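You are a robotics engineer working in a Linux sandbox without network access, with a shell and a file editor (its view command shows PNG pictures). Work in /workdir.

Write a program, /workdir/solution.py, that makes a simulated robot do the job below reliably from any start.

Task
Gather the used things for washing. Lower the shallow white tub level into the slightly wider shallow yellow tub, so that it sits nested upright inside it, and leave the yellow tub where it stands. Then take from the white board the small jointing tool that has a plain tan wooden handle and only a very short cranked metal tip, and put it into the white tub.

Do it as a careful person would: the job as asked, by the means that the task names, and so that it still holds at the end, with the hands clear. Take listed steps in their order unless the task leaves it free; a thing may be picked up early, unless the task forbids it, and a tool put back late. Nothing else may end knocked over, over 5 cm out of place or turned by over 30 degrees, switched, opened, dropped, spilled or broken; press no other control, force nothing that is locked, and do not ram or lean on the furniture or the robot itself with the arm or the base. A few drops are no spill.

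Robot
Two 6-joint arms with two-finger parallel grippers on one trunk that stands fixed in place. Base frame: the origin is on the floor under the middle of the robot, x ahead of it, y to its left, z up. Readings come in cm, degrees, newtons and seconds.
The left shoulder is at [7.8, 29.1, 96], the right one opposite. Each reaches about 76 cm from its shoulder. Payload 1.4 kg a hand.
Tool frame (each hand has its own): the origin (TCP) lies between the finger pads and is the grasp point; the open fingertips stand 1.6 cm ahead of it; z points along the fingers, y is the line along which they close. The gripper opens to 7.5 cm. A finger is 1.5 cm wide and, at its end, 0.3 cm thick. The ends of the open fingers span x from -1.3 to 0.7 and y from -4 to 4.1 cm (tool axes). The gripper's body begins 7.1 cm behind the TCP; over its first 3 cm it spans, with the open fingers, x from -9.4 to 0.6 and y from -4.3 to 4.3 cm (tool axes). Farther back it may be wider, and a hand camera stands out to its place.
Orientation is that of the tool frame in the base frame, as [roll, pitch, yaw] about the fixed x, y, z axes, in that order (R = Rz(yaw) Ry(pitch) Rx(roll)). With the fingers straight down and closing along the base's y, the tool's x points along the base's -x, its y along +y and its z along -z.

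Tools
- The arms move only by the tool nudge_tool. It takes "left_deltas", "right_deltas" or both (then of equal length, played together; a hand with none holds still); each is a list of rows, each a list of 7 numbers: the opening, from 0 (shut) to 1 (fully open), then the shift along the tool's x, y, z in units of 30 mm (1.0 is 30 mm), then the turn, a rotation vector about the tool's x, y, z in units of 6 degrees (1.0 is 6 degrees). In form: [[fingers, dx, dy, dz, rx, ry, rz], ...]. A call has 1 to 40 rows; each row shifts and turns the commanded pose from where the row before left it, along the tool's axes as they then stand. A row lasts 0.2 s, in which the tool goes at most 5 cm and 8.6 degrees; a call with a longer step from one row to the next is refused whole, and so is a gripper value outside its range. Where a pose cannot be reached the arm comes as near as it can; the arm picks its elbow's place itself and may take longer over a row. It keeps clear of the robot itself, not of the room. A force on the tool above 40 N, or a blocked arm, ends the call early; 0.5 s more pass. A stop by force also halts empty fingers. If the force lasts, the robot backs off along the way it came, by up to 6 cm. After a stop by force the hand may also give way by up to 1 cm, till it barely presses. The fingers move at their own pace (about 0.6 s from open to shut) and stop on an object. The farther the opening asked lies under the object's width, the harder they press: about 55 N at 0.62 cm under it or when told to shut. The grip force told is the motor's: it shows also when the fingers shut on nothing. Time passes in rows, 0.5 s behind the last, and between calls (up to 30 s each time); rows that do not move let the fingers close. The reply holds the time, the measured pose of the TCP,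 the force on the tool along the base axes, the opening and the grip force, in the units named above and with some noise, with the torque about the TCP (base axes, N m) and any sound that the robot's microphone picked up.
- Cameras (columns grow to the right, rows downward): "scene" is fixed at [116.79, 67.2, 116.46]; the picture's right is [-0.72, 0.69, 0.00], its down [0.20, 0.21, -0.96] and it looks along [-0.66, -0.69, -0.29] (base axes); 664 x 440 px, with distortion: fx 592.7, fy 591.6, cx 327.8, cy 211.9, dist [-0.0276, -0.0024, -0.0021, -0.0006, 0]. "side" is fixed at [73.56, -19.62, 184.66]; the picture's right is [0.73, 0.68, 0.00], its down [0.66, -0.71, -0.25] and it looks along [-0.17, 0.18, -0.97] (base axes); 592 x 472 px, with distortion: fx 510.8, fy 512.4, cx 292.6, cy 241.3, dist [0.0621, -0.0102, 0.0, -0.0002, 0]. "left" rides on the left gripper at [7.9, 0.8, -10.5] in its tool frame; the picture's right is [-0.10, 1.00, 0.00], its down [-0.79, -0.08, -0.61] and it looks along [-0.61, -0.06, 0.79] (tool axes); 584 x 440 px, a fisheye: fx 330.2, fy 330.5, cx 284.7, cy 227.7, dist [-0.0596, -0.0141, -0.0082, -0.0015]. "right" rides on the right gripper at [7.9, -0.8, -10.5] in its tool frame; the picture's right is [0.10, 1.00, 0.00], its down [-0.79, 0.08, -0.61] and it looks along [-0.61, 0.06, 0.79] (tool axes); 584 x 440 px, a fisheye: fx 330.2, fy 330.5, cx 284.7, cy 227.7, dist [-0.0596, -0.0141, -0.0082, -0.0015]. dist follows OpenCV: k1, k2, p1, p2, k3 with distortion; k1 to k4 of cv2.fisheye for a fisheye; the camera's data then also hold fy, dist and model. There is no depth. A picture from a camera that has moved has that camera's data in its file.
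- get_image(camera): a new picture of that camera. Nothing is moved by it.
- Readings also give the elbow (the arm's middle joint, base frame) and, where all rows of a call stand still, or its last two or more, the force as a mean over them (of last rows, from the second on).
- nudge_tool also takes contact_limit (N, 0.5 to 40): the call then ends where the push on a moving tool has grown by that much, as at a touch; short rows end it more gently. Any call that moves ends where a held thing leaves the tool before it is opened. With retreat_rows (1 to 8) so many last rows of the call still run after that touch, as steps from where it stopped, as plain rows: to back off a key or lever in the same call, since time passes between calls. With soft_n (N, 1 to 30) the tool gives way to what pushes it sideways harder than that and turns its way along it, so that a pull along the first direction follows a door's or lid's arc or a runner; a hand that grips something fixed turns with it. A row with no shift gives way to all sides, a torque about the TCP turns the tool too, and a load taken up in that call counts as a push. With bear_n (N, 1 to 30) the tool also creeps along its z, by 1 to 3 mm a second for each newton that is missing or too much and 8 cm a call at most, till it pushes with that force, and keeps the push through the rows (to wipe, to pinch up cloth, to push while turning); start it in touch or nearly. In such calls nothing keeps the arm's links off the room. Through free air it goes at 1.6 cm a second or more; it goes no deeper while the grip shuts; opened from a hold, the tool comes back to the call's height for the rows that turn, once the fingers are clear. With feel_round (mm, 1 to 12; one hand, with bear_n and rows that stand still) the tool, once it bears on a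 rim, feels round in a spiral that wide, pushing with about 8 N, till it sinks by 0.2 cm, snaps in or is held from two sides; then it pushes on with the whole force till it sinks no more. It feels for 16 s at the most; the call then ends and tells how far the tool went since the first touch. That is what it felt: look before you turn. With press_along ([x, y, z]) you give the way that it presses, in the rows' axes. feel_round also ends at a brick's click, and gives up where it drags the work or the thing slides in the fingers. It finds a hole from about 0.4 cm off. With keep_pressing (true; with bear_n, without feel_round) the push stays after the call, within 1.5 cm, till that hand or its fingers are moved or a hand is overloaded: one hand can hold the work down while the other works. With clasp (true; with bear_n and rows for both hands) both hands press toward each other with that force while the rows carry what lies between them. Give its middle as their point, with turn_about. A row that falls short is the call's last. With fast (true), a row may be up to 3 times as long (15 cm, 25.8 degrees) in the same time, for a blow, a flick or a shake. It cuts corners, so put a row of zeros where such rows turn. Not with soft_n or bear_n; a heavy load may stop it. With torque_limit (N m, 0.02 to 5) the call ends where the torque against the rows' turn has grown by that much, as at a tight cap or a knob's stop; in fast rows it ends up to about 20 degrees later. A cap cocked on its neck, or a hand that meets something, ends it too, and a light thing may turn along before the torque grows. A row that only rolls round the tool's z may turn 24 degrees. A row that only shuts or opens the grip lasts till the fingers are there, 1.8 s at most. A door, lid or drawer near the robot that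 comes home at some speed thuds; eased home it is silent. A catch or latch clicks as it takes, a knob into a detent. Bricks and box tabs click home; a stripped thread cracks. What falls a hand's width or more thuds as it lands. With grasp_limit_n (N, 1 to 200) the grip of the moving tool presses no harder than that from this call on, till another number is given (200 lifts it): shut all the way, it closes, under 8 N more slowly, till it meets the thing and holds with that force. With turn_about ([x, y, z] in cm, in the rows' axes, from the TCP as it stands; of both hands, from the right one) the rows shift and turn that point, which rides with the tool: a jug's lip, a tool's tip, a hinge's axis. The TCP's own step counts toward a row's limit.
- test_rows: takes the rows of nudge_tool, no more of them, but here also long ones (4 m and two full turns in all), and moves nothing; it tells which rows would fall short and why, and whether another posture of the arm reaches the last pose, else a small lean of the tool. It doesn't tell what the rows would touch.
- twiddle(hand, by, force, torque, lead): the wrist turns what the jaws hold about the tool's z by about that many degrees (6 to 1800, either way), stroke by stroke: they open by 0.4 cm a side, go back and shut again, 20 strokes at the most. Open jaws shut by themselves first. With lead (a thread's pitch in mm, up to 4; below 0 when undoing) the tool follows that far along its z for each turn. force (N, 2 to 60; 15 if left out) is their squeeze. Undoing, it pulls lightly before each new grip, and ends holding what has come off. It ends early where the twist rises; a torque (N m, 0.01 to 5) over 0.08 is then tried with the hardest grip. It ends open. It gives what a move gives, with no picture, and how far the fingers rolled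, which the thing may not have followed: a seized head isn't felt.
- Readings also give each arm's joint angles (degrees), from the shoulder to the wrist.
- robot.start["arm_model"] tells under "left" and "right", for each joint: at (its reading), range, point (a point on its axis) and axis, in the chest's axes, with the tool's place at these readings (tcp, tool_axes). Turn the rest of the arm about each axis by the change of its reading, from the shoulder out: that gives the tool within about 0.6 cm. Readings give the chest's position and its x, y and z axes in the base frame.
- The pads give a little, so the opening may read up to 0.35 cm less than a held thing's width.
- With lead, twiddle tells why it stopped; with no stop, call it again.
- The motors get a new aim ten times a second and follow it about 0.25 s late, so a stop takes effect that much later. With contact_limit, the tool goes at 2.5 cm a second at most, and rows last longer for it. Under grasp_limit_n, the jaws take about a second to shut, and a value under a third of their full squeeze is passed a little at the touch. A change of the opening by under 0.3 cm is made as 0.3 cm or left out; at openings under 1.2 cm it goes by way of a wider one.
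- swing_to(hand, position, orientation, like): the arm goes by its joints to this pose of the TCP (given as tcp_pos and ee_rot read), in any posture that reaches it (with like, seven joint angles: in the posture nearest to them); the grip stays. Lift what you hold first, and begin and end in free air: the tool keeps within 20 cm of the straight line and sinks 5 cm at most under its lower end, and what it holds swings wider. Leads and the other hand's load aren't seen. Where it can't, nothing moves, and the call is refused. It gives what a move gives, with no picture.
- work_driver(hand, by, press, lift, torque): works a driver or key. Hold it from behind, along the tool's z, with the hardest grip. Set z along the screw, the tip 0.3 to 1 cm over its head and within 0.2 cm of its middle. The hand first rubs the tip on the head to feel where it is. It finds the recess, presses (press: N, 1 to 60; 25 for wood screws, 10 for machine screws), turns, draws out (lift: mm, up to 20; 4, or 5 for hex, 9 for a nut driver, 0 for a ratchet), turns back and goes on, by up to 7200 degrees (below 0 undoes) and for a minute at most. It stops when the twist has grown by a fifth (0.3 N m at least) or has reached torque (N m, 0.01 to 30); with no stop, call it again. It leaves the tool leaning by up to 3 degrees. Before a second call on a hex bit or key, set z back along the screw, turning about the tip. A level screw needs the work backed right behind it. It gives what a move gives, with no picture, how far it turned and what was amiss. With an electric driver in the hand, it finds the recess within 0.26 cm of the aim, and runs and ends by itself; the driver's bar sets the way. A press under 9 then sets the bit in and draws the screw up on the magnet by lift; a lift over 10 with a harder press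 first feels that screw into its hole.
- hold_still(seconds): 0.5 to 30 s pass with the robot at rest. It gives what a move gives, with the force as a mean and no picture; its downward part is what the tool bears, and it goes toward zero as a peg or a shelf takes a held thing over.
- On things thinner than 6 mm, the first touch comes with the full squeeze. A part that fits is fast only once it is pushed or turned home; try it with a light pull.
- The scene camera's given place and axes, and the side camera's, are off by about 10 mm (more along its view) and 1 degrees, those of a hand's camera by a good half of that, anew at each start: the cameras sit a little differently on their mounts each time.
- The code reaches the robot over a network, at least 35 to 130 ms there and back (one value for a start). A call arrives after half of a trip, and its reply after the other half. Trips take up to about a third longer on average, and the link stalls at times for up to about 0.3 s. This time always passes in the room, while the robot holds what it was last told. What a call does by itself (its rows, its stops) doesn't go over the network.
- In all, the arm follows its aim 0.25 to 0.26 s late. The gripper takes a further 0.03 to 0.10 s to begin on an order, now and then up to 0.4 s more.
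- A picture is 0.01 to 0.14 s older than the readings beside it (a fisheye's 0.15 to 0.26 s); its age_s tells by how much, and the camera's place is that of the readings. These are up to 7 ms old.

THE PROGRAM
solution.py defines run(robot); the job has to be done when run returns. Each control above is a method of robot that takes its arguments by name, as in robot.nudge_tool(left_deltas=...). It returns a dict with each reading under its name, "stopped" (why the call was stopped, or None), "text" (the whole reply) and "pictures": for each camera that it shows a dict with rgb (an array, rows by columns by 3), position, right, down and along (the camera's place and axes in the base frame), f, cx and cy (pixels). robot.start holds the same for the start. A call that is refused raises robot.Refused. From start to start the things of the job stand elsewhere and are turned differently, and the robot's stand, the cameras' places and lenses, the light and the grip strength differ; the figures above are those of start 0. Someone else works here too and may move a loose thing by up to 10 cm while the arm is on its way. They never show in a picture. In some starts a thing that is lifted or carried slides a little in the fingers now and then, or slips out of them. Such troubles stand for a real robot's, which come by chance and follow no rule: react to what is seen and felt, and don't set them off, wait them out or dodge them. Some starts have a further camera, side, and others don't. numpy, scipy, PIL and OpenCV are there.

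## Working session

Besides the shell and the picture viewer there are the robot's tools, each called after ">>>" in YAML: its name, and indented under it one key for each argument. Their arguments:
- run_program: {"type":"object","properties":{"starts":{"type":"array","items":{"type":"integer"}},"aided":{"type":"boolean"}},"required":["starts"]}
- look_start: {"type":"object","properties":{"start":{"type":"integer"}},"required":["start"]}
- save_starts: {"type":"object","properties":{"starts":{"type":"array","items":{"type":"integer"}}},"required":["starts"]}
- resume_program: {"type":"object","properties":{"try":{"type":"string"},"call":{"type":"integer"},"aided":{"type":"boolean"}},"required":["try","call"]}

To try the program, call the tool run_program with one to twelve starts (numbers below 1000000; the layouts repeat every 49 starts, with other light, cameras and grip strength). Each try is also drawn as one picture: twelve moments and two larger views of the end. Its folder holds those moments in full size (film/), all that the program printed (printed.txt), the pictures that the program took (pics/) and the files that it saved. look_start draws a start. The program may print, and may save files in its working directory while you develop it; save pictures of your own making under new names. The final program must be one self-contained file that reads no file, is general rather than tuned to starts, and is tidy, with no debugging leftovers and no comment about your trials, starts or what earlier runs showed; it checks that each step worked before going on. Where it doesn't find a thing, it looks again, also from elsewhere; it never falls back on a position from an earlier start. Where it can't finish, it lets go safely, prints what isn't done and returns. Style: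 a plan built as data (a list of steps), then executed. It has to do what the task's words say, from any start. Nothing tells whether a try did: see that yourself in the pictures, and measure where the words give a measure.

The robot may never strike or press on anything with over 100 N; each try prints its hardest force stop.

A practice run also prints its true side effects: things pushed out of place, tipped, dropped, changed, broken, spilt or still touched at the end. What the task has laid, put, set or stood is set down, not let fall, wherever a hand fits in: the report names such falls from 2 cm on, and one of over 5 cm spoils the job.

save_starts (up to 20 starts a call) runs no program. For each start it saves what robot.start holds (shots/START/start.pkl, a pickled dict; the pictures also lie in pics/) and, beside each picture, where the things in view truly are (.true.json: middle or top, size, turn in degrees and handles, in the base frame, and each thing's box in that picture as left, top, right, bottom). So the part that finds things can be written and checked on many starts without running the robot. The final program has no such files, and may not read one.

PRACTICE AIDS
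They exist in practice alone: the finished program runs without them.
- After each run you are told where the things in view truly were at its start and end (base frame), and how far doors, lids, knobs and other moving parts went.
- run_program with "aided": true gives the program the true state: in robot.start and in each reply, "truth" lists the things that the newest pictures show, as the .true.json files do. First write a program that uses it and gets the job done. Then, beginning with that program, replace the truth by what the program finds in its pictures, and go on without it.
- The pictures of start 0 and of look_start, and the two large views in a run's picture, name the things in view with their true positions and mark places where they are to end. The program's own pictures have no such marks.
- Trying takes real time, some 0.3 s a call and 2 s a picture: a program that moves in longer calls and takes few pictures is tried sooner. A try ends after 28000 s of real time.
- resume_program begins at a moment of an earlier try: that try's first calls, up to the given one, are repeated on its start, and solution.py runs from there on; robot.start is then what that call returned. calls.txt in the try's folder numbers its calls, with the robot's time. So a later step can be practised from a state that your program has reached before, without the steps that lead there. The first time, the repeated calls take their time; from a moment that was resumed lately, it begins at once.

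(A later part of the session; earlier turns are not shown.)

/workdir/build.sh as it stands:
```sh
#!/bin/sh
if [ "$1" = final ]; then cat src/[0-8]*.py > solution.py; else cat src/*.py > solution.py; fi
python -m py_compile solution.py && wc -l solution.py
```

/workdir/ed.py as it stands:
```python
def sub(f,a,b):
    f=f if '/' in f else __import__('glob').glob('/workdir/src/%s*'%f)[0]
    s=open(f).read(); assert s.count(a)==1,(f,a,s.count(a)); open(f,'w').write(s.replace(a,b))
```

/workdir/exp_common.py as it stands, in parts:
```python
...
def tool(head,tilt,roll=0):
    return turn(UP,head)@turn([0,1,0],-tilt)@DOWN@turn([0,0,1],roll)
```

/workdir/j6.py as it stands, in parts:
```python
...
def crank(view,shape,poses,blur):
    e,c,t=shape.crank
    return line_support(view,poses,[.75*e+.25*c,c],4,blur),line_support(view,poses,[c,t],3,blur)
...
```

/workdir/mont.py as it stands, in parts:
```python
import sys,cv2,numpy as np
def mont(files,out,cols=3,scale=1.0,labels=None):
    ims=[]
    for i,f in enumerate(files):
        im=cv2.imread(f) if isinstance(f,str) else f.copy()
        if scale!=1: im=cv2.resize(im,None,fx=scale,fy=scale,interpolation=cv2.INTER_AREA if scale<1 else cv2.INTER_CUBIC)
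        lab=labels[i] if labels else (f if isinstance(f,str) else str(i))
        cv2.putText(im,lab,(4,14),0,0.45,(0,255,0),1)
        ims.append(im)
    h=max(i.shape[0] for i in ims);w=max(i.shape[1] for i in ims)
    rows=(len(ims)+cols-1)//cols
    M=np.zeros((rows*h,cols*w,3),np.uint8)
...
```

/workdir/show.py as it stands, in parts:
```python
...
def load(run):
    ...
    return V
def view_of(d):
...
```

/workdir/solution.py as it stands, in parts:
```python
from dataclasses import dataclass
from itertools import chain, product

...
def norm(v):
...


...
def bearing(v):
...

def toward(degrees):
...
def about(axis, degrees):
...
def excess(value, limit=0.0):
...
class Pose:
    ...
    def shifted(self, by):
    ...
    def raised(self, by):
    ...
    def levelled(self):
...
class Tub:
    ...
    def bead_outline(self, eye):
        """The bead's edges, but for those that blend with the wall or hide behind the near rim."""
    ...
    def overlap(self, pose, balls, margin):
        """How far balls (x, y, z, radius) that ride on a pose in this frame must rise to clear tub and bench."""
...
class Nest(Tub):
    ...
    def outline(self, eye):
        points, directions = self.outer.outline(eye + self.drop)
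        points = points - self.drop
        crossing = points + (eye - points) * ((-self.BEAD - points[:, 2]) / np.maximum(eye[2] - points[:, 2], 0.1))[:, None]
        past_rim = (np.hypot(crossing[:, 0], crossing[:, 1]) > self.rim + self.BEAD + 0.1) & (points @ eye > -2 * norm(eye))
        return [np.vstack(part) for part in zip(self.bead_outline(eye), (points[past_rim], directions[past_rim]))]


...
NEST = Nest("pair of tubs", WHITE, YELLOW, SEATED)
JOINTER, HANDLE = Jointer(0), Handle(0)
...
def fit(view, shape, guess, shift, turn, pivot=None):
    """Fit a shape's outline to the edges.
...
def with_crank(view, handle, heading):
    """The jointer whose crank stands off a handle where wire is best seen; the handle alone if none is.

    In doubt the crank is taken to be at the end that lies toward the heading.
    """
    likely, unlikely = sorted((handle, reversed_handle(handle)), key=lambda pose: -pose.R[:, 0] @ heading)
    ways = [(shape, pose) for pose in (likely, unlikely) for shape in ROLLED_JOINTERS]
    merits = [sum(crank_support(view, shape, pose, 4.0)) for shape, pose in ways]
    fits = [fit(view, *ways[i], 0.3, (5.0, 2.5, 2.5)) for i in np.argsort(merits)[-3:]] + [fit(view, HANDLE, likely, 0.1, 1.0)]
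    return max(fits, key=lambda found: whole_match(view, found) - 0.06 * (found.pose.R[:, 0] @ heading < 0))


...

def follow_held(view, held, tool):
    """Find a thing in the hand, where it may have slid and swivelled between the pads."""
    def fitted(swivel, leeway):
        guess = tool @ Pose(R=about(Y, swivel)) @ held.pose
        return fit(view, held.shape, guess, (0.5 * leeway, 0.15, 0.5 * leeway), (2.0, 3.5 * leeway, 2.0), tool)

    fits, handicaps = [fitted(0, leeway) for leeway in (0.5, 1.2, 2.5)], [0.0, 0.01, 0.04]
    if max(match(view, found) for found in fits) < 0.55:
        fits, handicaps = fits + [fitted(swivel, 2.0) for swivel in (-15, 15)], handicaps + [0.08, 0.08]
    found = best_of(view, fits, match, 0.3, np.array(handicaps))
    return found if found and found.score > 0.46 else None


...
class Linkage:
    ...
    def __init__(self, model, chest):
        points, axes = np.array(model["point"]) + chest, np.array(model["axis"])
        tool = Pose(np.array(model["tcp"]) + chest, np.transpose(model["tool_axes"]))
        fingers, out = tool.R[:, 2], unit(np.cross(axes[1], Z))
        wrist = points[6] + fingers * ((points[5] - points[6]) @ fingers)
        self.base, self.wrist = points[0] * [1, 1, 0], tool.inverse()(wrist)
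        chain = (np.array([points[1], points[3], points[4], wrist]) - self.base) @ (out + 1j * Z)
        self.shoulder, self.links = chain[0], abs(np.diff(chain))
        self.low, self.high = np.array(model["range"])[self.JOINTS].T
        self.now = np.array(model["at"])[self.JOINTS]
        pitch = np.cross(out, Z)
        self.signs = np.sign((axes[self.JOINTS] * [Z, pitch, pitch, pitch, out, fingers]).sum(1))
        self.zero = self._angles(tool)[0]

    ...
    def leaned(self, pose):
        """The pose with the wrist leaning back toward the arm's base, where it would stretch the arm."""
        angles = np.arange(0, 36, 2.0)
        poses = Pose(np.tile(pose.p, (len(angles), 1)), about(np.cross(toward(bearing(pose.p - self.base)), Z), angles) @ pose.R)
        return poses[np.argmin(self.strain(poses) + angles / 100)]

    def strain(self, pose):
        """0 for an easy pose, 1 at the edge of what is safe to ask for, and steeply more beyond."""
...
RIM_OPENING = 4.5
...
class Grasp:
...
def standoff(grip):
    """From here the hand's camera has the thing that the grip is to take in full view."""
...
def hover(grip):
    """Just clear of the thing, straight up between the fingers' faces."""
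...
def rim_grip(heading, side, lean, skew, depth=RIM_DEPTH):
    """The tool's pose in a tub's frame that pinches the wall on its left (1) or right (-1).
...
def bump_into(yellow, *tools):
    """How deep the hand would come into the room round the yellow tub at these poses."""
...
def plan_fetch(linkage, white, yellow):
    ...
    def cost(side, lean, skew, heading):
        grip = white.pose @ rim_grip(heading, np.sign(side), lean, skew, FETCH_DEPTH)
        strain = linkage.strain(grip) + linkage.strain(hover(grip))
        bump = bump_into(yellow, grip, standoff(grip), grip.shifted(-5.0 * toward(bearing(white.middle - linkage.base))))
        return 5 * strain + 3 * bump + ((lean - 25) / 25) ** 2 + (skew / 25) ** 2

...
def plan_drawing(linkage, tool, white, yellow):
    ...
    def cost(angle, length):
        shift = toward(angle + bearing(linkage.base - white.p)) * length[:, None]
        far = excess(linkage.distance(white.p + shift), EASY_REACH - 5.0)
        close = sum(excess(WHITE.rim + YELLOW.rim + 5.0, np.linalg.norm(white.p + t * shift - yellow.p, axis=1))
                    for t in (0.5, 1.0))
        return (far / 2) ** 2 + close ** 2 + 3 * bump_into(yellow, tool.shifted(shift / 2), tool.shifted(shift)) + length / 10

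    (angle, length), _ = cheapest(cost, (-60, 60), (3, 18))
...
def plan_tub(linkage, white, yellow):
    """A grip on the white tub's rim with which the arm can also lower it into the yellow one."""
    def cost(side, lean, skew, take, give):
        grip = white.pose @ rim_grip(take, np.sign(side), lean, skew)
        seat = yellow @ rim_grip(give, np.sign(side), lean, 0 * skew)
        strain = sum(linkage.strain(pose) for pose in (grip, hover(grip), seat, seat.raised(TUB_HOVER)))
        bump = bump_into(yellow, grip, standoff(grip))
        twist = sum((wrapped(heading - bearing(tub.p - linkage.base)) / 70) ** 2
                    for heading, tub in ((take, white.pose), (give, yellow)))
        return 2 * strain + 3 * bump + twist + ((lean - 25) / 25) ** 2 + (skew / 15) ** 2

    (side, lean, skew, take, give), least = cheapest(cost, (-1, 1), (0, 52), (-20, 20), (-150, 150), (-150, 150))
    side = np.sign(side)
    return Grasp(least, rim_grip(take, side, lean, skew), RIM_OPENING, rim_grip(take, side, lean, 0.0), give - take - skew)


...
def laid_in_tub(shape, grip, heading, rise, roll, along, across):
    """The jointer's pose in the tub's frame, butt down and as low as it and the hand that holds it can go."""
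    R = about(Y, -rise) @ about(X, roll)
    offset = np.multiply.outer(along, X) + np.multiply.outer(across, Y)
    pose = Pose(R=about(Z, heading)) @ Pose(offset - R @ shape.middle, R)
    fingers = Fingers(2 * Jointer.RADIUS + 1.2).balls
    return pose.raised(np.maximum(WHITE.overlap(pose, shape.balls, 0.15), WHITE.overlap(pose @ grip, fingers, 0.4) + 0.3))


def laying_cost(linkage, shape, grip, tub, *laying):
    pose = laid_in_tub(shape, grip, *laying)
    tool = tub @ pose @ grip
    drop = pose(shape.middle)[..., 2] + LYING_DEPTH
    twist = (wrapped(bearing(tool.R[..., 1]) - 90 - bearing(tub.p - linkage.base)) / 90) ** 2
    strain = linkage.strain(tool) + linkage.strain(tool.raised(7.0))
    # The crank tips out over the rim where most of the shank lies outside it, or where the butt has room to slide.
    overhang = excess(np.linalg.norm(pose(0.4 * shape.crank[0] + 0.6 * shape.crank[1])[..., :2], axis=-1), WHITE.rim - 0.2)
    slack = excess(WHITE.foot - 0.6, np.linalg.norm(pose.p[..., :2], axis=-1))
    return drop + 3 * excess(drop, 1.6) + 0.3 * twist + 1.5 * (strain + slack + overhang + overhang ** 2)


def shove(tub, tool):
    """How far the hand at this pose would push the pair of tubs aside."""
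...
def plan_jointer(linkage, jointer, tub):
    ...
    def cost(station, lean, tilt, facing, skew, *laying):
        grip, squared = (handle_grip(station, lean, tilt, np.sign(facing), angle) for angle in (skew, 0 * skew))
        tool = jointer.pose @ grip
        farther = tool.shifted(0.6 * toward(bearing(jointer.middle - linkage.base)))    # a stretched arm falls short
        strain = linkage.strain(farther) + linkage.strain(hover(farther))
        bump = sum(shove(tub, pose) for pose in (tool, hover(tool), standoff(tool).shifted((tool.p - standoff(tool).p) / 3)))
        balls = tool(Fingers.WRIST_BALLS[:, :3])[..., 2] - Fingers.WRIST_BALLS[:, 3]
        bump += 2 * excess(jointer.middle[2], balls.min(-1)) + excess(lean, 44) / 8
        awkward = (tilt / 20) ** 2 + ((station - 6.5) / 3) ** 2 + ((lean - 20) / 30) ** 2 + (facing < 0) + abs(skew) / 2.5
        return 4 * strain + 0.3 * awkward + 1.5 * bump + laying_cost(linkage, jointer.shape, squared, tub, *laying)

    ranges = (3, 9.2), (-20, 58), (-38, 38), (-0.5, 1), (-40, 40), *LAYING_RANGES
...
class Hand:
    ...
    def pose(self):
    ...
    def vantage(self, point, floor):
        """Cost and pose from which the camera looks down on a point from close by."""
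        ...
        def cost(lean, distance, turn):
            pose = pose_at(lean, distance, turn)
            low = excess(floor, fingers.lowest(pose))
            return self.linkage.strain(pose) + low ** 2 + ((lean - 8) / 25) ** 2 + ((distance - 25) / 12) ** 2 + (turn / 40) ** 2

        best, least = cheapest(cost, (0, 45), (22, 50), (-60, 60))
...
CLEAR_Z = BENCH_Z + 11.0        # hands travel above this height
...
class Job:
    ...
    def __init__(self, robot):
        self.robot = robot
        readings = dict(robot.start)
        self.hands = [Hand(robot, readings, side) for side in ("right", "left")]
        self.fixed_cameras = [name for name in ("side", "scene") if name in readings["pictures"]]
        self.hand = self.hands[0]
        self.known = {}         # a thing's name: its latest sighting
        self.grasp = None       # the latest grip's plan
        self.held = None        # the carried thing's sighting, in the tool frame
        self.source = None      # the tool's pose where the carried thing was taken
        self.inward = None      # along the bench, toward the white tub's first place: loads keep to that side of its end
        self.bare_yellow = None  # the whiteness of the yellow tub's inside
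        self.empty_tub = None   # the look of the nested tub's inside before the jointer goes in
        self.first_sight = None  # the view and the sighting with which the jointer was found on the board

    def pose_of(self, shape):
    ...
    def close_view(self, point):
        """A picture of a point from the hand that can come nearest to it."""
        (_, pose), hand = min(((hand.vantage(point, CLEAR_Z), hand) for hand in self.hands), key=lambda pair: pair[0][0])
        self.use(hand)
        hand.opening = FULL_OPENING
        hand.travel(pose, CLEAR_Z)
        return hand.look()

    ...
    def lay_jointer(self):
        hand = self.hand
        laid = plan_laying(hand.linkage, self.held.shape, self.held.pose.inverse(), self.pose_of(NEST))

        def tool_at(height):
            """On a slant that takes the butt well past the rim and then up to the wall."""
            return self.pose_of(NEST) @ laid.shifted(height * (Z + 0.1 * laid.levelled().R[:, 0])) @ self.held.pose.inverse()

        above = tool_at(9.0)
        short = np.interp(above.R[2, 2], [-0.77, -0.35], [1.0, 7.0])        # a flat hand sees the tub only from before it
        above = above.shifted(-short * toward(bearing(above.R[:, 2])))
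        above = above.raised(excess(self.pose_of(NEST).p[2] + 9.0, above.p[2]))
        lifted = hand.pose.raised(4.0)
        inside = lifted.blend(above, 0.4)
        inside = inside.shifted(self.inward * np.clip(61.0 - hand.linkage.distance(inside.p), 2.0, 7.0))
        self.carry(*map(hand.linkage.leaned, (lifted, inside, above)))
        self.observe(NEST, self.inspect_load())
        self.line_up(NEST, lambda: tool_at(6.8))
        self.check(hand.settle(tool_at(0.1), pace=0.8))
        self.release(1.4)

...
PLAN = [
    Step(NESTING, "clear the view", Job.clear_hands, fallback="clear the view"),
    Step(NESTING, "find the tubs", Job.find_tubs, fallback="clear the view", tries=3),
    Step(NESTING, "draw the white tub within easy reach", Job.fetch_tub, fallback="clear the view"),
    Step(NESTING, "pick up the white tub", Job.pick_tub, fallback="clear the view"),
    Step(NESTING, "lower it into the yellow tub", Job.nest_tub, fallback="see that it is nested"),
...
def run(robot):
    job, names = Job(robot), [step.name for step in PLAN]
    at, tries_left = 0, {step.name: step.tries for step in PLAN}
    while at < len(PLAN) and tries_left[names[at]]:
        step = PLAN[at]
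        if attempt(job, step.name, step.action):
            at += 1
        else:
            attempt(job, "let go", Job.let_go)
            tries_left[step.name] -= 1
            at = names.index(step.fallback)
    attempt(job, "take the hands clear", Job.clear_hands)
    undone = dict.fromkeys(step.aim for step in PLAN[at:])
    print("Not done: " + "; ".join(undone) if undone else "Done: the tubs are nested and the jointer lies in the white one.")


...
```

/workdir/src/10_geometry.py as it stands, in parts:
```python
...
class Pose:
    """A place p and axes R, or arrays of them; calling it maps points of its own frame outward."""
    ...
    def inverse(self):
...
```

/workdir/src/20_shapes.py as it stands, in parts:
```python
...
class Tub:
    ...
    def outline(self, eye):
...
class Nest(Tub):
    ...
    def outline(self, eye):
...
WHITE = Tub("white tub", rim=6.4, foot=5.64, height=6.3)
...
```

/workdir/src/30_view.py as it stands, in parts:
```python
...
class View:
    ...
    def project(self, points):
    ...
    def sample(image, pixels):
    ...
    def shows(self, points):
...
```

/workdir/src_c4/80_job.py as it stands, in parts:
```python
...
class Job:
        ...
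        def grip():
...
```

View /workdir/my/m.png

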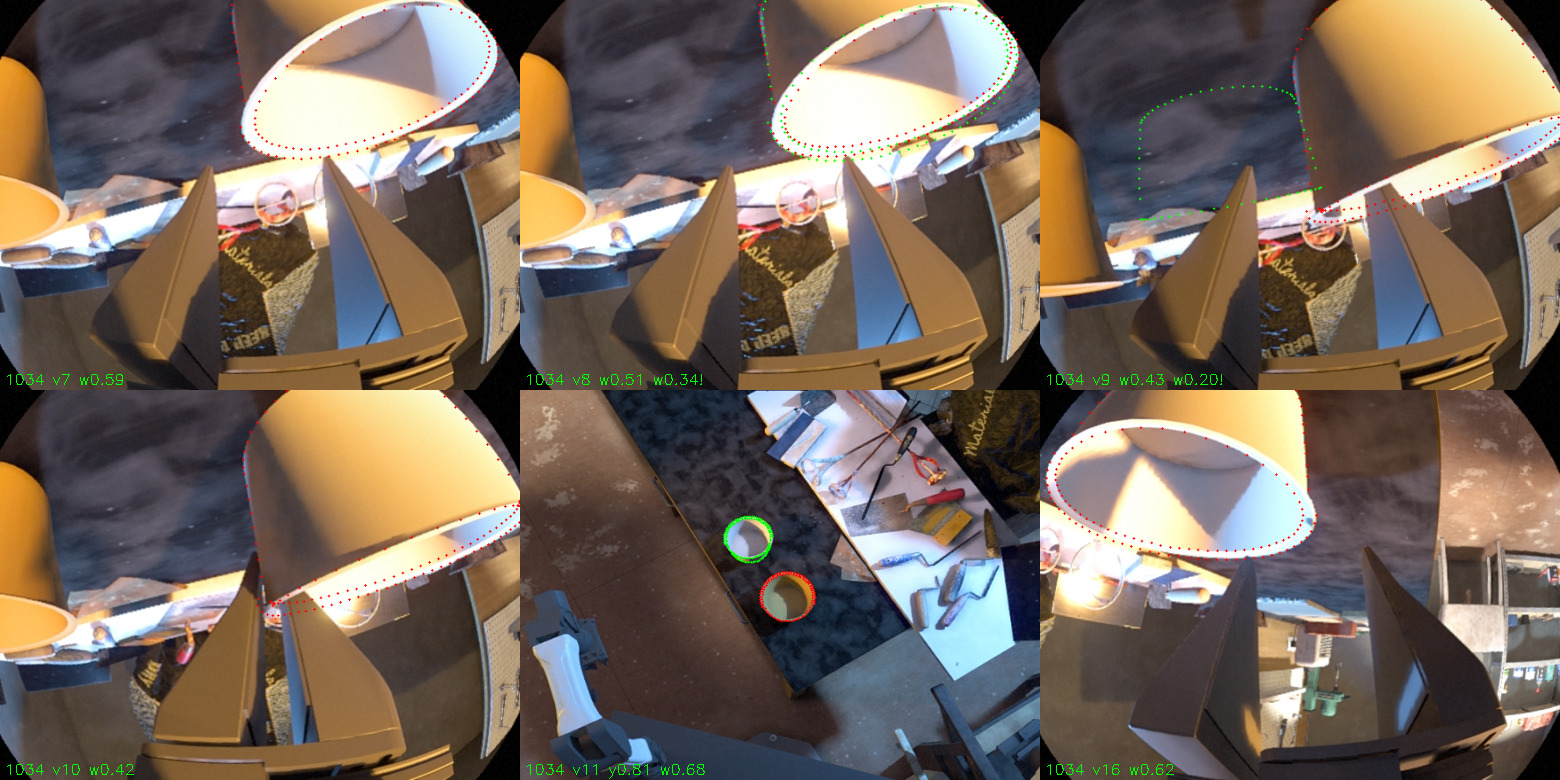

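```bash
cd /workdir && cat show.py; cat > g7.py <<'E'
from show import *
import glob
rows=[]
for f in sorted(glob.glob('runs/03[1-9]*/views.pkl')+glob.glob('runs/04*/views.pkl')):
    run=f.split('/')[1]
    V=load(run)
    for i,v in enumerate(V):
        if v['hand'] and v['hand'][3]<1.2 and v['fits'] and v['fits'][0][0]=='white tub':
            k=v['fits'][0]
            if k[4]>0.6: rows.append((k[4],-1,run,i)); continue
            view=view_of(v); P=Pose(k[1],k[2])
            pts,_=WHITE.outline(P.inverse()(view.camera.p)); pts=P(pts)
            px=view.project(pts); sh=view.shows(pts)
            out=[]
            for thr in (250,235):
              for fn in (np.min,np.median):
                m=cv2.erode((fn(view.rgb,axis=2)>thr).astype(np.uint8),np.ones((3,3),np.uint8))
                out.append(round(float((view.sample(m,px)>0)[sh].mean()),2))
            rows.append((k[4],out,run,i))
rows.sort(key=lambda r:r[0])
print(len(rows))
for r in rows[:40]: print('%.2f'%r[0],*r[1:])
E
OMP_NUM_THREADS=1 python g7.py
```

```text
from lib import *
SH={'white tub':WHITE,'yellow tub':YELLOW,'jointer':JOINTER,'nested tubs':NEST,'pair of tubs':NEST,'over':Jointer(160),'handle':HANDLE,**{'jointer%d'%j.roll:j for j in ROLLED_JOINTERS}}
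def load(run):
    V=pickle.load(open(f'/workdir/runs/{run}/views.pkl','rb'))
    for d in V: d['picture']['rgb']=cv2.imdecode(d['picture']['rgb'],1)
    return V
def view_of(d):
    v=View(d['picture'],Pose(*d['camera']))
    if d['hand']: v.cover(Fingers(d['hand'][3]),Pose(*d['hand'][1:3]))
    return v
if __name__=='__main__':
    V=load(sys.argv[1]);ids=[int(a) for a in sys.argv[2:]] or range(2,len(V));I=[]
    cols=2 if len(ids)<=4 else 3 if len(ids)<=9 else 4 if len(ids)<=16 else 5 if len(ids)<=30 else 6
    for i in ids:
        d=V[i];o=draw(view_of(d),[Sighting(SH[f[0]],Pose(f[1],f[2])) for f in d['fits']]);w=min(700,1800//cols);o=cv2.resize(o,(w,w*3//4),interpolation=cv2.INTER_AREA)
        cv2.putText(o,'v%d '%i+' '.join('%s%.2f%s'%(f[0][0],f[4],'' if f[3] else '!') for f in d['fits']),(4,14),0,.5,(0,255,0));I.append(o)
    I+=[0*I[0]]*(-len(I)%cols);cv2.imwrite('/workdir/my/m.png',np.vstack([np.hstack(I[k:k+cols]) for k in range(0,len(I),cols)]))
326
0.26 [0.0, 0.09, 0.0, 0.11] 036_start504 33
0.34 [0.0, 0.0, 0.0, 0.01] 037_start504 58
0.36 [0.0, 0.0, 0.0, 0.0] 037_start504 41
0.37 [0.0, 0.05, 0.05, 0.12] 037_start504 33
0.37 [0.02, 0.17, 0.05, 0.33] 036_start504 9
0.38 [0.02, 0.03, 0.05, 0.18] 036_start504 25
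0.41 [0.0, 0.0, 0.01, 0.05] 036_start504 17
0.42 [0.01, 0.17, 0.11, 0.24] 041_start1034 10
0.42 [0.02, 0.14, 0.03, 0.27] 037_start504 9
0.43 [0.0, 0.0, 0.0, 0.02] 037_start504 17
0.43 [0.02, 0.04, 0.04, 0.14] 037_start504 25
0.45 [0.0, 0.0, 0.0, 0.0] 039_start1007 10
0.49 [0.1, 0.16, 0.11, 0.2] 041_start1034 18
0.52 [0.0, 0.09, 0.0, 0.16] 037_start504 49
0.53 [0.0, 0.0, 0.0, 0.02] 041_start1029 16
0.53 [0.0, 0.03, 0.0, 0.04] 041_start1029 17
0.53 [0.0, 0.0, 0.0, 0.0] 040_start1019 9
0.54 [0.06, 0.27, 0.22, 0.36] 036_start507 9
0.54 [0.0, 0.04, 0.0, 0.05] 041_start1029 15
0.55 [0.0, 0.0, 0.0, 0.0] 040_start1019 11
0.55 [0.0, 0.0, 0.0, 0.0] 040_start1019 10
0.55 [0.0, 0.01, 0.01, 0.01] 040_start1011 12
0.55 [0.0, 0.0, 0.0, 0.01] 041_start1034 20
0.56 [0.0, 0.0, 0.0, 0.0] 040_start1017 14
0.56 [0.02, 0.11, 0.03, 0.18] 041_start1029 14
0.56 [0.0, 0.0, 0.0, 0.0] 036_start709 19
0.56 [0.0, 0.0, 0.05, 0.26] 040_start1012 9
0.57 [0.0, 0.0, 0.0, 0.02] 041_start1034 19
0.57 [0.0, 0.0, 0.0, 0.0] 031_start424 9
0.57 [0.0, 0.0, 0.0, 0.0] 036_start709 17
0.57 [0.0, 0.02, 0.01, 0.05] 040_start1011 11
0.57 [0.0, 0.01, 0.0, 0.05] 040_start1021 9
0.57 [0.0, 0.12, 0.0, 0.2] 040_start1017 15
0.58 [0.0, 0.0, 0.01, 0.04] 039_start1004 10
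0.58 [0.0, 0.0, 0.0, 0.01] 039_start504 10
0.58 [0.05, 0.31, 0.2, 0.37] 032_start522 9
0.58 [0.0, 0.0, 0.0, 0.03] 039_start504 12
0.58 [0.0, 0.0, 0.0, 0.0] 033_start565 9
0.58 [0.0, 0.12, 0.01, 0.3] 036_start501 16
0.58 [0.01, 0.09, 0.02, 0.12] 036_start507 11
```

```bash
cd /workdir && python - <<'E'
from ed import sub
sub('40', '''def follow_held(view, held, tool):''', '''def glare(view, found):
    """The share of an outline that lies where the picture is burnt out, so that no edge can show."""
    points, _ = found.shape.outline(found.pose.inverse()(view.camera.p))
    return float((np.median(view.sample(view.rgb, view.project(found.pose(points))), axis=1) > 240).mean())


def follow_held(view, held, tool):''')
sub('40', "found.score > 0.46 else None", "found.score > 0.46 - 0.3 * glare(view, found) else None")
E
./build.sh final; awk 'length>120{print FILENAME": "FNR": "length}' src/[0-8]*.py; python - <<'E'
import ast,re
s=open('/workdir/solution.py').read()
t=ast.parse(s)
names=set()
for n in ast.walk(t):
    if isinstance(n,(ast.FunctionDef,ast.ClassDef)): names.add(n.name)
    if isinstance(n,ast.Assign):
        for g in n.targets:
            for m in ast.walk(g):
                if isinstance(m,ast.Name): names.add(m.id)
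                if isinstance(m,ast.Attribute): names.add(m.attr)
for n in sorted(names):
    if len(re.findall(r'\b'+n+r'\b',s))<2: print('unused',n)
E
python -m pyflakes solution.py 2>&1 | head; cat lib.py | head -20
```

```text
1489 solution.py
src/20_shapes.py: 86: 124
src/20_shapes.py: 87: 124
src/40_finding.py: 171: 127
src/50_linkage.py: 65: 129
src/60_planning.py: 60: 121
src/60_planning.py: 75: 126
src/60_planning.py: 94: 123
src/60_planning.py: 119: 122
src/60_planning.py: 129: 123
src/60_planning.py: 149: 125
src/60_planning.py: 152: 122
src/70_hand.py: 110: 129
src/80_job.py: 23: 121
src/80_job.py: 50: 121
src/80_job.py: 326: 125
src/80_job.py: 329: 122
src/80_job.py: 394: 125
unused __call__
unused __getitem__
unused __matmul__
python3.13: No module named pyflakes
import glob,pickle,json,sys,time
for _f in sorted(glob.glob('/workdir/src/[0-8]*.py')): exec(compile(open(_f).read(),_f,'exec'))
from mont import mont
from tab2 import truth
def tcp_of(r,side): return Pose(r[side+'_tcp_pos'],Rotation.from_euler('xyz',r[side+'_ee_rot'],degrees=True).as_matrix())
def start(s): return pickle.load(open(f'/workdir/shots/{s}/start.pkl','rb'))
def draw(v,sights,crop=False,z=1,g=.75,size=None):
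    o=(255*(v.rgb[...,::-1]/255.)**g).astype(np.uint8)
    U=[v.project(s.pose(s.shape.outline(s.pose.inverse()(v.camera.p))[0])) for s in sights if s is not None]
    x0=y0=0
    if crop and U:
        A=np.vstack(U);x0,y0=np.clip(A.min(0)-15,0,[o.shape[1]-20,o.shape[0]-20]).astype(int);x1,y1=np.maximum(A.max(0)+15,[x0+20,y0+20]).astype(int);o=o[y0:y1,x0:x1]
    if size: z=size/max(o.shape[:2])
    o=cv2.resize(o,None,fx=z,fy=z,interpolation=cv2.INTER_CUBIC)
    for k,u in enumerate(U):
        for p in (u-[x0,y0]+.5)*z-.5: cv2.circle(o,tuple(p.round().astype(int).tolist()),1,[(0,0,255),(0,255,0),(255,0,255),(0,255,255)][k%4],-1)
    return o
_M={}
def mount(s,side):
    if (s,side) not in _M:
```

```bash
cd /workdir && python - <<'E'
from ed import sub
sub('00', 'from dataclasses import dataclass\n', '''"""Nest the white tub in the yellow one, then lay the short jointer into the white tub.

Things are found by fitting outlines of their shapes to the edges in a picture. Close to a thing only the working
hand's camera counts: it measures the load and the target in one picture, so that the arm's own errors cancel.
PLAN, at the end, lists the steps. Each checks its result, and names the step to go back to after a setback.
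"""
from dataclasses import dataclass
''')
sub('20', '''        crossing = points + (eye - points) * ((-self.BEAD - points[:, 2]) / np.maximum(eye[2] - points[:, 2], 0.1))[:, None]
        past_rim = (np.hypot(crossing[:, 0], crossing[:, 1]) > self.rim + self.BEAD + 0.1) & (points @ eye > -2 * norm(eye))
        return [np.vstack(part) for part in zip(self.bead_outline(eye), (points[past_rim], directions[past_rim]))]
''', '''        to_rim = (-self.BEAD - points[:, 2]) / np.maximum(eye[2] - points[:, 2], 0.1)
        crossing = points + (eye - points) * to_rim[:, None]
        past_rim = np.hypot(crossing[:, 0], crossing[:, 1]) > self.rim + self.BEAD + 0.1
        shown = past_rim & (points @ eye > -2 * norm(eye))
        return [np.vstack(part) for part in zip(self.bead_outline(eye), (points[shown], directions[shown]))]
''')
sub('40', '''    fits = [fit(view, *ways[i], 0.3, (5.0, 2.5, 2.5)) for i in np.argsort(merits)[-3:]] + [fit(view, HANDLE, likely, 0.1, 1.0)]
''', '''    fits = [fit(view, *ways[i], 0.3, (5.0, 2.5, 2.5)) for i in np.argsort(merits)[-3:]]
    fits.append(fit(view, HANDLE, likely, 0.1, 1.0))
''')
sub('50', '''        angles = np.arange(0, 36, 2.0)
        poses = Pose(np.tile(pose.p, (len(angles), 1)), about(np.cross(toward(bearing(pose.p - self.base)), Z), angles) @ pose.R)
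''', '''        angles, axis = np.arange(0, 36, 2.0), np.cross(toward(bearing(pose.p - self.base)), Z)
        poses = Pose(np.tile(pose.p, (len(angles), 1)), about(axis, angles) @ pose.R)
''')
sub('50', '''        chain = (np.array([points[1], points[3], points[4], wrist]) - self.base) @ (out + 1j * Z)
        self.shoulder, self.links = chain[0], abs(np.diff(chain))
''', '''        pivots = (np.array([points[1], points[3], points[4], wrist]) - self.base) @ (out + 1j * Z)
        self.shoulder, self.links = pivots[0], abs(np.diff(pivots))
''')
sub('60', '''        bump = bump_into(yellow, grip, standoff(grip), grip.shifted(-5.0 * toward(bearing(white.middle - linkage.base))))
''', '''        drawn = grip.shifted(-5.0 * toward(bearing(white.middle - linkage.base)))
        bump = bump_into(yellow, grip, standoff(grip), drawn)
''')
sub('60', '''        return (far / 2) ** 2 + close ** 2 + 3 * bump_into(yellow, tool.shifted(shift / 2), tool.shifted(shift)) + length / 10
''', '''        bump = bump_into(yellow, tool.shifted(shift / 2), tool.shifted(shift))
        return (far / 2) ** 2 + close ** 2 + 3 * bump + length / 10
''')
sub('60', '''    side = np.sign(side)
    return Grasp(least, rim_grip(take, side, lean, skew), RIM_OPENING, rim_grip(take, side, lean, 0.0), give - take - skew)
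''', '''    grip, squared = (rim_grip(take, np.sign(side), lean, angle) for angle in (skew, 0.0))
    return Grasp(least, grip, RIM_OPENING, squared, give - take - skew)
''')
sub('60', '''    return pose.raised(np.maximum(WHITE.overlap(pose, shape.balls, 0.15), WHITE.overlap(pose @ grip, fingers, 0.4) + 0.3))
''', '''    rises = WHITE.overlap(pose, shape.balls, 0.15), WHITE.overlap(pose @ grip, fingers, 0.4) + 0.3
    return pose.raised(np.maximum(*rises))
''')
sub('60', '''    overhang = excess(np.linalg.norm(pose(0.4 * shape.crank[0] + 0.6 * shape.crank[1])[..., :2], axis=-1), WHITE.rim - 0.2)
''', '''    shank = pose(0.4 * shape.crank[0] + 0.6 * shape.crank[1])
    overhang = excess(np.linalg.norm(shank[..., :2], axis=-1), WHITE.rim - 0.2)
''')
sub('60', '''        bump = sum(shove(tub, pose) for pose in (tool, hover(tool), standoff(tool).shifted((tool.p - standoff(tool).p) / 3)))
''', '''        nearing = tool.shifted((standoff(tool).p - tool.p) * 2 / 3)
        bump = sum(shove(tub, pose) for pose in (tool, hover(tool), nearing))
''')
sub('60', '''        awkward = (tilt / 20) ** 2 + ((station - 6.5) / 3) ** 2 + ((lean - 20) / 30) ** 2 + (facing < 0) + abs(skew) / 2.5
''', '''        awkward = (tilt / 20) ** 2 + ((station - 6.5) / 3) ** 2 + ((lean - 20) / 30) ** 2
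        awkward += (facing < 0) + abs(skew) / 2.5
''')
sub('70', '''            return self.linkage.strain(pose) + low ** 2 + ((lean - 8) / 25) ** 2 + ((distance - 25) / 12) ** 2 + (turn / 40) ** 2
''', '''            awkward = ((lean - 8) / 25) ** 2 + ((distance - 25) / 12) ** 2 + (turn / 40) ** 2
            return self.linkage.strain(pose) + low ** 2 + awkward
''')
sub('80', '''        self.known = {}         # a thing's name: its latest sighting
        self.grasp = None       # the latest grip's plan
        self.held = None        # the carried thing's sighting, in the tool frame
        self.source = None      # the tool's pose where the carried thing was taken
        self.inward = None      # along the bench, toward the white tub's first place: loads keep to that side of its end
        self.bare_yellow = None  # the whiteness of the yellow tub's inside
        self.empty_tub = None   # the look of the nested tub's inside before the jointer goes in
        self.first_sight = None  # the view and the sighting with which the jointer was found on the board
''', '''        self.known = {}             # a thing's name: its latest sighting
        self.grasp = None           # the latest grip's plan
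        self.held = None            # the carried thing's sighting, in the tool frame
        self.source = None          # the tool's pose where the carried thing was taken
        self.inward = None          # from the yellow tub toward the white one: loads swerve this way, over the bench
        self.bare_yellow = None     # the whiteness of the yellow tub's inside
        self.empty_tub = None       # the look of the nested tub's inside before the jointer goes in
        self.first_sight = None     # the view and the sighting with which the jointer was found on the board
''')
sub('80', '''        (_, pose), hand = min(((hand.vantage(point, CLEAR_Z), hand) for hand in self.hands), key=lambda pair: pair[0][0])
''', '''        offers = [(*hand.vantage(point, CLEAR_Z), hand) for hand in self.hands]
        _, pose, hand = min(offers, key=lambda offer: offer[0])
''')
sub('80', '''            return self.pose_of(NEST) @ laid.shifted(height * (Z + 0.1 * laid.levelled().R[:, 0])) @ self.held.pose.inverse()
''', '''            slant = Z + 0.1 * laid.levelled().R[:, 0]
            return self.pose_of(NEST) @ laid.shifted(height * slant) @ self.held.pose.inverse()
''')
sub('80', '''        short = np.interp(above.R[2, 2], [-0.77, -0.35], [1.0, 7.0])        # a flat hand sees the tub only from before it
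''', '''        short = np.interp(above.R[2, 2], [-0.77, -0.35], [1.0, 7.0])    # a flat hand sees the tub only from before it
''')
sub('80', '''    print("Not done: " + "; ".join(undone) if undone else "Done: the tubs are nested and the jointer lies in the white one.")
''', '''    if undone:
        print("Not done: " + "; ".join(undone))
    else:
        print("Done: the tubs are nested and the jointer lies in the white one.")
''')
E
./build.sh final; awk 'length>120{print FILENAME": "FNR": "length}' src/[0-8]*.py; ./build.sh; head -20 solution.py
```

```text
1510 solution.py
1574 solution.py
"""Nest the white tub in the yellow one, then lay the short jointer into the white tub.

Things are found by fitting outlines of their shapes to the edges in a picture. Close to a thing only the working
hand's camera counts: it measures the load and the target in one picture, so that the arm's own errors cancel.
PLAN, at the end, lists the steps. Each checks its result, and names the step to go back to after a setback.
"""
from dataclasses import dataclass
from itertools import chain, product

import cv2
import numpy as np
from scipy.optimize import least_squares
from scipy.spatial.transform import Rotation

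# ---------------------------------------------------------------- geometry (cm, degrees)

X, Y, Z = np.eye(3)
FINGERS_DOWN = np.diag([-1.0, 1.0, -1.0])
```

>>> run_program:
  starts: [1034,1035,1036,1037,1038,1039,1040,1041,1042,1043,1044,1045]

```text
start 1034: the program ran to its end; ended at 149 s after 64 calls; force stops 0; side effects: none; picture: runs/042_start1034/film.png
truly, at the start (base frame, cm): adhesive tub middle [73.1, 24.7, 79.4], turned 53.0 degrees; mortar tub middle [57.4, 9.3, 79.7], turned -15.0 degrees; short jointer middle [66.5, -28.8, 79.2], turned 22.0 degrees
truly, at the end (base frame, cm): adhesive tub middle [57.3, 9.1, 80.7], turned 58.0 degrees; mortar tub middle [57.3, 9.0, 79.7], turned -15.0 degrees; short jointer middle [59.4, 9.7, 82.5], turned 51.0 degrees
truly, parts that move: safety drawer slides from 0 (shut) to 330 (open) mm: 0 at the start, 0 to 0 on the way, 0 at the end
Done: the tubs are nested and the jointer lies in the white one.
cpu 52 views 28

start 1035: the program ran to its end; ended at 182 s after 69 calls; force stops 0; side effects: none; picture: runs/042_start1035/film.png
truly, at the start (base frame, cm): adhesive tub middle [69.4, 14.8, 79.4], turned -96.0 degrees; mortar tub middle [40.0, -3.4, 79.7], turned -42.0 degrees; short jointer middle [59.5, -35.8, 79.2], turned 22.0 degrees
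truly, at the end (base frame, cm): adhesive tub middle [40.0, -3.4, 80.7], turned -96.0 degrees; mortar tub middle [39.9, -3.5, 79.7], turned -42.0 degrees; short jointer middle [42.4, -3.2, 82.6], turned 48.0 degrees; pointing jointer middle [64.3, -46.1, 79.2], turned -14.0 degrees
truly, parts that move: safety drawer slides from 0 (shut) to 330 (open) mm: 0 at the start, 0 to 0 on the way, 0 at the end
Done: the tubs are nested and the jointer lies in the white one.
cpu 69 views 31

start 1036: the program ran to its end; ended at 145 s after 62 calls; force stops 0; side effects: none; picture: runs/042_start1036/film.png
truly, at the start (base frame, cm): adhesive tub middle [71.9, 23.4, 79.4], turned -24.0 degrees; mortar tub middle [60.3, 8.3, 79.7], turned 148.0 degrees; short jointer middle [59.5, -28.8, 79.2], turned 22.0 degrees
truly, at the end (base frame, cm): adhesive tub middle [60.4, 8.6, 80.7], turned -71.0 degrees; mortar tub middle [60.5, 8.6, 79.7], turned 150.0 degrees; short jointer middle [62.8, 8.8, 82.7], turned 54.0 degrees; pointing jointer middle [64.3, -39.1, 79.2], turned -14.0 degrees
truly, parts that move: safety drawer slides from 0 (shut) to 330 (open) mm: 0 at the start, 0 to 0 on the way, 0 at the end; fixings drawer slides from 0 (shut) to 330 (open) mm: 0 at the start, 0 to 0 on the way, 0 at the end
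Done: the tubs are nested and the jointer lies in the white one.
cpu 45 views 26

start 1037: the program ran to its end; ended at 190 s after 87 calls; force stops 0; side effects: none; picture: runs/042_start1037/film.png
truly, at the start (base frame, cm): adhesive tub middle [81.7, 30.9, 79.4], turned -158.0 degrees; mortar tub middle [60.5, 22.0, 79.7], turned -123.0 degrees; short jointer middle [59.5, -28.8, 79.2], turned 22.0 degrees; pointing jointer middle [64.3, -39.1, 79.2], turned -14.0 degrees; flat jointer middle [76.3, -25.9, 79.3], turned -39.0 degrees; tongue trowel middle [76.4, -36.3, 79.9], turned 14.0 degrees; tan rag middle [67.2, -5.4, 76.5], its own corners [[75.3, -0.7, 76.9], [61.1, -3.8, 76.3], [62.8, -13.5, 76.7], [65.6, 0.5, 76.3]], 62% lying open; finishing trowel middle [68.6, -55.6, 80.3], turned -166.0 degrees
truly, at the end (base frame, cm): adhesive tub middle [60.3, 21.9, 80.7], turned -166.0 degrees; mortar tub middle [60.4, 21.9, 79.7], turned -125.0 degrees; short jointer middle [60.8, 23.8, 83.1], turned 113.0 degrees; pointing jointer middle [64.3, -39.1, 79.2], turned -14.0 degrees
truly, parts that move: safety drawer slides from 0 (shut) to 330 (open) mm: 0 at the start, 0 to 0 on the way, 0 at the end; fixings drawer slides from 0 (shut) to 330 (open) mm: 0 at the start, 0 to 0 on the way, 0 at the end
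Done: the tubs are nested and the jointer lies in the white one.
cpu 54 views 31

start 1038: the program ran to its end; ended at 135 s after 54 calls; force stops 0; side effects: none; picture: runs/042_start1038/film.png
truly, at the start (base frame, cm): adhesive tub middle [62.4, 21.1, 79.4], turned 34.0 degrees; mortar tub middle [44.8, 4.0, 79.7], turned 153.0 degrees; short jointer middle [63.0, -25.2, 79.2], turned 22.0 degrees
truly, at the end (base frame, cm): adhesive tub middle [44.7, 3.9, 80.7], turned 2.0 degrees; mortar tub middle [44.8, 4.0, 79.7], turned 153.0 degrees; short jointer middle [47.1, 3.7, 82.8], turned 47.0 degrees
truly, parts that move: safety drawer slides from 0 (shut) to 330 (open) mm: 0 at the start, 0 to 0 on the way, 0 at the end
Done: the tubs are nested and the jointer lies in the white one.
cpu 45 views 24

start 1039: the program ran to its end; ended at 271 s after 112 calls; force stops 0; side effects: none; picture: runs/042_start1039/film.png
truly, at the start (base frame, cm): adhesive tub middle [63.4, 26.2, 79.4], turned 69.0 degrees; mortar tub middle [47.6, 5.7, 79.7], turned -89.0 degrees; short jointer middle [59.5, -28.8, 79.2], turned 22.0 degrees
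truly, at the end (base frame, cm): adhesive tub middle [47.1, 6.0, 80.7], turned 34.0 degrees; mortar tub middle [47.2, 6.1, 79.7], turned -91.0 degrees; short jointer middle [48.9, 5.9, 83.2], turned 37.0 degrees; pointing jointer middle [64.1, -39.4, 79.2], turned -11.0 degrees
truly, parts that move: safety drawer slides from 0 (shut) to 330 (open) mm: 0 at the start, 0 to 0 on the way, 0 at the end; fixings drawer slides from 0 (shut) to 330 (open) mm: 0 at the start, 0 to 0 on the way, 0 at the end
Setback in 'pick up the jointer': stopped in row 7 (right hand): the held thing left the tool; the commanded pose is now the measured one
Setback in 'pick up the jointer': the jointer isn't in sight where it was
Setback in 'pick up the jointer': stopped in row 8 (right hand): the held thing left the tool; the commanded pose is now the measured one
Done: the tubs are nested and the jointer lies in the white one.
cpu 111 views 42

start 1040: the program ran to its end; ended at 178 s after 74 calls; force stops 0; side effects: none; picture: runs/042_start1040/film.png
truly, at the start (base frame, cm): adhesive tub middle [75.7, 34.3, 79.4], turned 42.0 degrees; mortar tub middle [63.9, 9.7, 79.7], turned -146.0 degrees; short jointer middle [63.0, -32.3, 79.2], turned 22.0 degrees; pointing jointer middle [67.8, -42.6, 79.2], turned -14.0 degrees; flat jointer middle [79.8, -29.4, 79.3], turned -39.0 degrees; tan rag middle [70.7, -9.0, 76.5], its own corners [[78.9, -4.2, 76.9], [64.7, -7.3, 76.3], [66.3, -17.1, 76.7], [69.2, -3.0, 76.3]], 62% lying open; tongue trowel middle [80.0, -39.9, 79.9], turned 14.0 degrees; finishing trowel middle [72.1, -59.2, 80.3], turned -166.0 degrees
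truly, at the end (base frame, cm): adhesive tub middle [63.6, 9.7, 80.7], turned 19.0 degrees; mortar tub middle [63.6, 9.8, 79.7], turned -143.0 degrees; short jointer middle [65.4, 10.5, 82.9], turned 62.0 degrees
truly, parts that move: safety drawer slides from 0 (shut) to 330 (open) mm: 0 at the start, 0 to 0 on the way, 0 at the end; fixings drawer slides from 0 (shut) to 330 (open) mm: 0 at the start, 0 to 0 on the way, 0 at the end
Done: the tubs are nested and the jointer lies in the white one.
cpu 55 views 28

start 1041: the program ran to its end; ended at 139 s after 59 calls; force stops 0; side effects: none; picture: runs/042_start1041/film.png
truly, at the start (base frame, cm): adhesive tub middle [63.4, 11.9, 79.4], turned -65.0 degrees; mortar tub middle [49.6, -4.8, 79.7], turned 139.0 degrees; short jointer middle [63.0, -32.3, 79.2], turned 22.0 degrees
truly, at the end (base frame, cm): adhesive tub middle [49.3, -4.9, 80.7], turned -97.0 degrees; mortar tub middle [49.3, -4.8, 79.7], turned 142.0 degrees; short jointer middle [51.6, -5.3, 82.7], turned 40.0 degrees
truly, parts that move: safety drawer slides from 0 (shut) to 330 (open) mm: 0 at the start, 0 to 0 on the way, 0 at the end
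Done: the tubs are nested and the jointer lies in the white one.
cpu 40 views 24

start 1042: the program ran to its end; ended at 142 s after 63 calls; force stops 0; side effects: none; picture: runs/042_start1042/film.png
truly, at the start (base frame, cm): adhesive tub middle [65.5, 21.0, 79.4], turned -58.0 degrees; mortar tub middle [43.9, -8.6, 79.7], turned -152.0 degrees; short jointer middle [55.9, -25.2, 79.2], turned 22.0 degrees
truly, at the end (base frame, cm): adhesive tub middle [43.9, -8.5, 80.7], turned -106.0 degrees; mortar tub middle [44.0, -8.4, 79.7], turned -151.0 degrees; short jointer middle [46.5, -8.8, 82.7], turned 46.0 degrees; pointing jointer middle [60.7, -35.6, 79.2], turned -14.0 degrees
truly, parts that move: safety drawer slides from 0 (shut) to 330 (open) mm: 0 at the start, 0 to 0 on the way, 0 at the end
Done: the tubs are nested and the jointer lies in the white one.
cpu 43 views 27

start 1043: the program ran to its end; ended at 164 s after 69 calls; force stops 0; side effects: none; picture: runs/042_start1043/film.png
truly, at the start (base frame, cm): adhesive tub middle [66.1, 7.6, 79.4], turned 168.0 degrees; mortar tub middle [49.4, -3.5, 79.7], turned 26.0 degrees; short jointer middle [59.5, -35.8, 79.2], turned 22.0 degrees
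truly, at the end (base frame, cm): adhesive tub middle [49.2, -3.5, 80.7], turned 125.0 degrees; mortar tub middle [49.2, -3.4, 79.7], turned 28.0 degrees; short jointer middle [51.4, -3.7, 82.7], turned 40.0 degrees; pointing jointer middle [64.3, -46.1, 79.2], turned -14.0 degrees
truly, parts that move: safety drawer slides from 0 (shut) to 330 (open) mm: 0 at the start, 0 to 0 on the way, 0 at the end; fixings drawer slides from 0 (shut) to 330 (open) mm: 0 at the start, 0 to 0 on the way, 0 at the end
Setback in 'pick up the jointer': the jointer isn't in sight where it was
Done: the tubs are nested and the jointer lies in the white one.
cpu 55 views 28

start 1044: the program ran to its end; ended at 184 s after 83 calls; force stops 0; side effects: none; picture: runs/042_start1044/film.png
truly, at the start (base frame, cm): adhesive tub middle [78.2, 29.3, 79.4], turned 156.0 degrees; mortar tub middle [61.3, 9.5, 79.7], turned -27.0 degrees; short jointer middle [66.5, -28.8, 79.2], turned 22.0 degrees; pointing jointer middle [71.3, -39.1, 79.2], turned -14.0 degrees; flat jointer middle [83.4, -25.9, 79.3], turned -39.0 degrees; tan rag middle [74.2, -5.4, 76.5], its own corners [[82.4, -0.7, 76.9], [68.2, -3.8, 76.3], [69.9, -13.5, 76.7], [72.7, 0.5, 76.3]], 62% lying open; tongue trowel middle [83.5, -36.3, 79.9], turned 14.0 degrees; finishing trowel middle [75.7, -55.6, 80.3], turned -166.0 degrees
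truly, at the end (base frame, cm): adhesive tub middle [60.9, 9.7, 80.7], turned 111.0 degrees; mortar tub middle [60.9, 9.8, 79.7], turned -22.0 degrees; short jointer middle [63.1, 9.8, 82.6], turned 48.0 degrees
truly, parts that move: safety drawer slides from 0 (shut) to 330 (open) mm: 0 at the start, 0 to 0 on the way, 0 at the end; fixings drawer slides from 0 (shut) to 330 (open) mm: 0 at the start, 0 to 0 on the way, 0 at the end
Done: the tubs are nested and the jointer lies in the white one.
cpu 54 views 31

start 1045: the program ran to its end; ended at 143 s after 61 calls; force stops 0; side effects: none; picture: runs/042_start1045/film.png
truly, at the start (base frame, cm): adhesive tub middle [65.6, 25.6, 79.4], turned 123.0 degrees; mortar tub middle [55.2, 3.0, 79.7], turned 41.0 degrees; short jointer middle [55.9, -32.3, 79.2], turned 22.0 degrees
truly, at the end (base frame, cm): adhesive tub middle [55.3, 3.1, 80.7], turned 92.0 degrees; mortar tub middle [55.4, 3.1, 79.7], turned 41.0 degrees; short jointer middle [57.6, 3.1, 82.9], turned 47.0 degrees; pointing jointer middle [60.7, -42.6, 79.2], turned -14.0 degrees
truly, parts that move: safety drawer slides from 0 (shut) to 330 (open) mm: 0 at the start, 0 to 0 on the way, 0 at the end; fixings drawer slides from 0 (shut) to 330 (open) mm: 0 at the start, 0 to 0 on the way, 0 at the end
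Done: the tubs are nested and the jointer lies in the white one.
cpu 45 views 25
```

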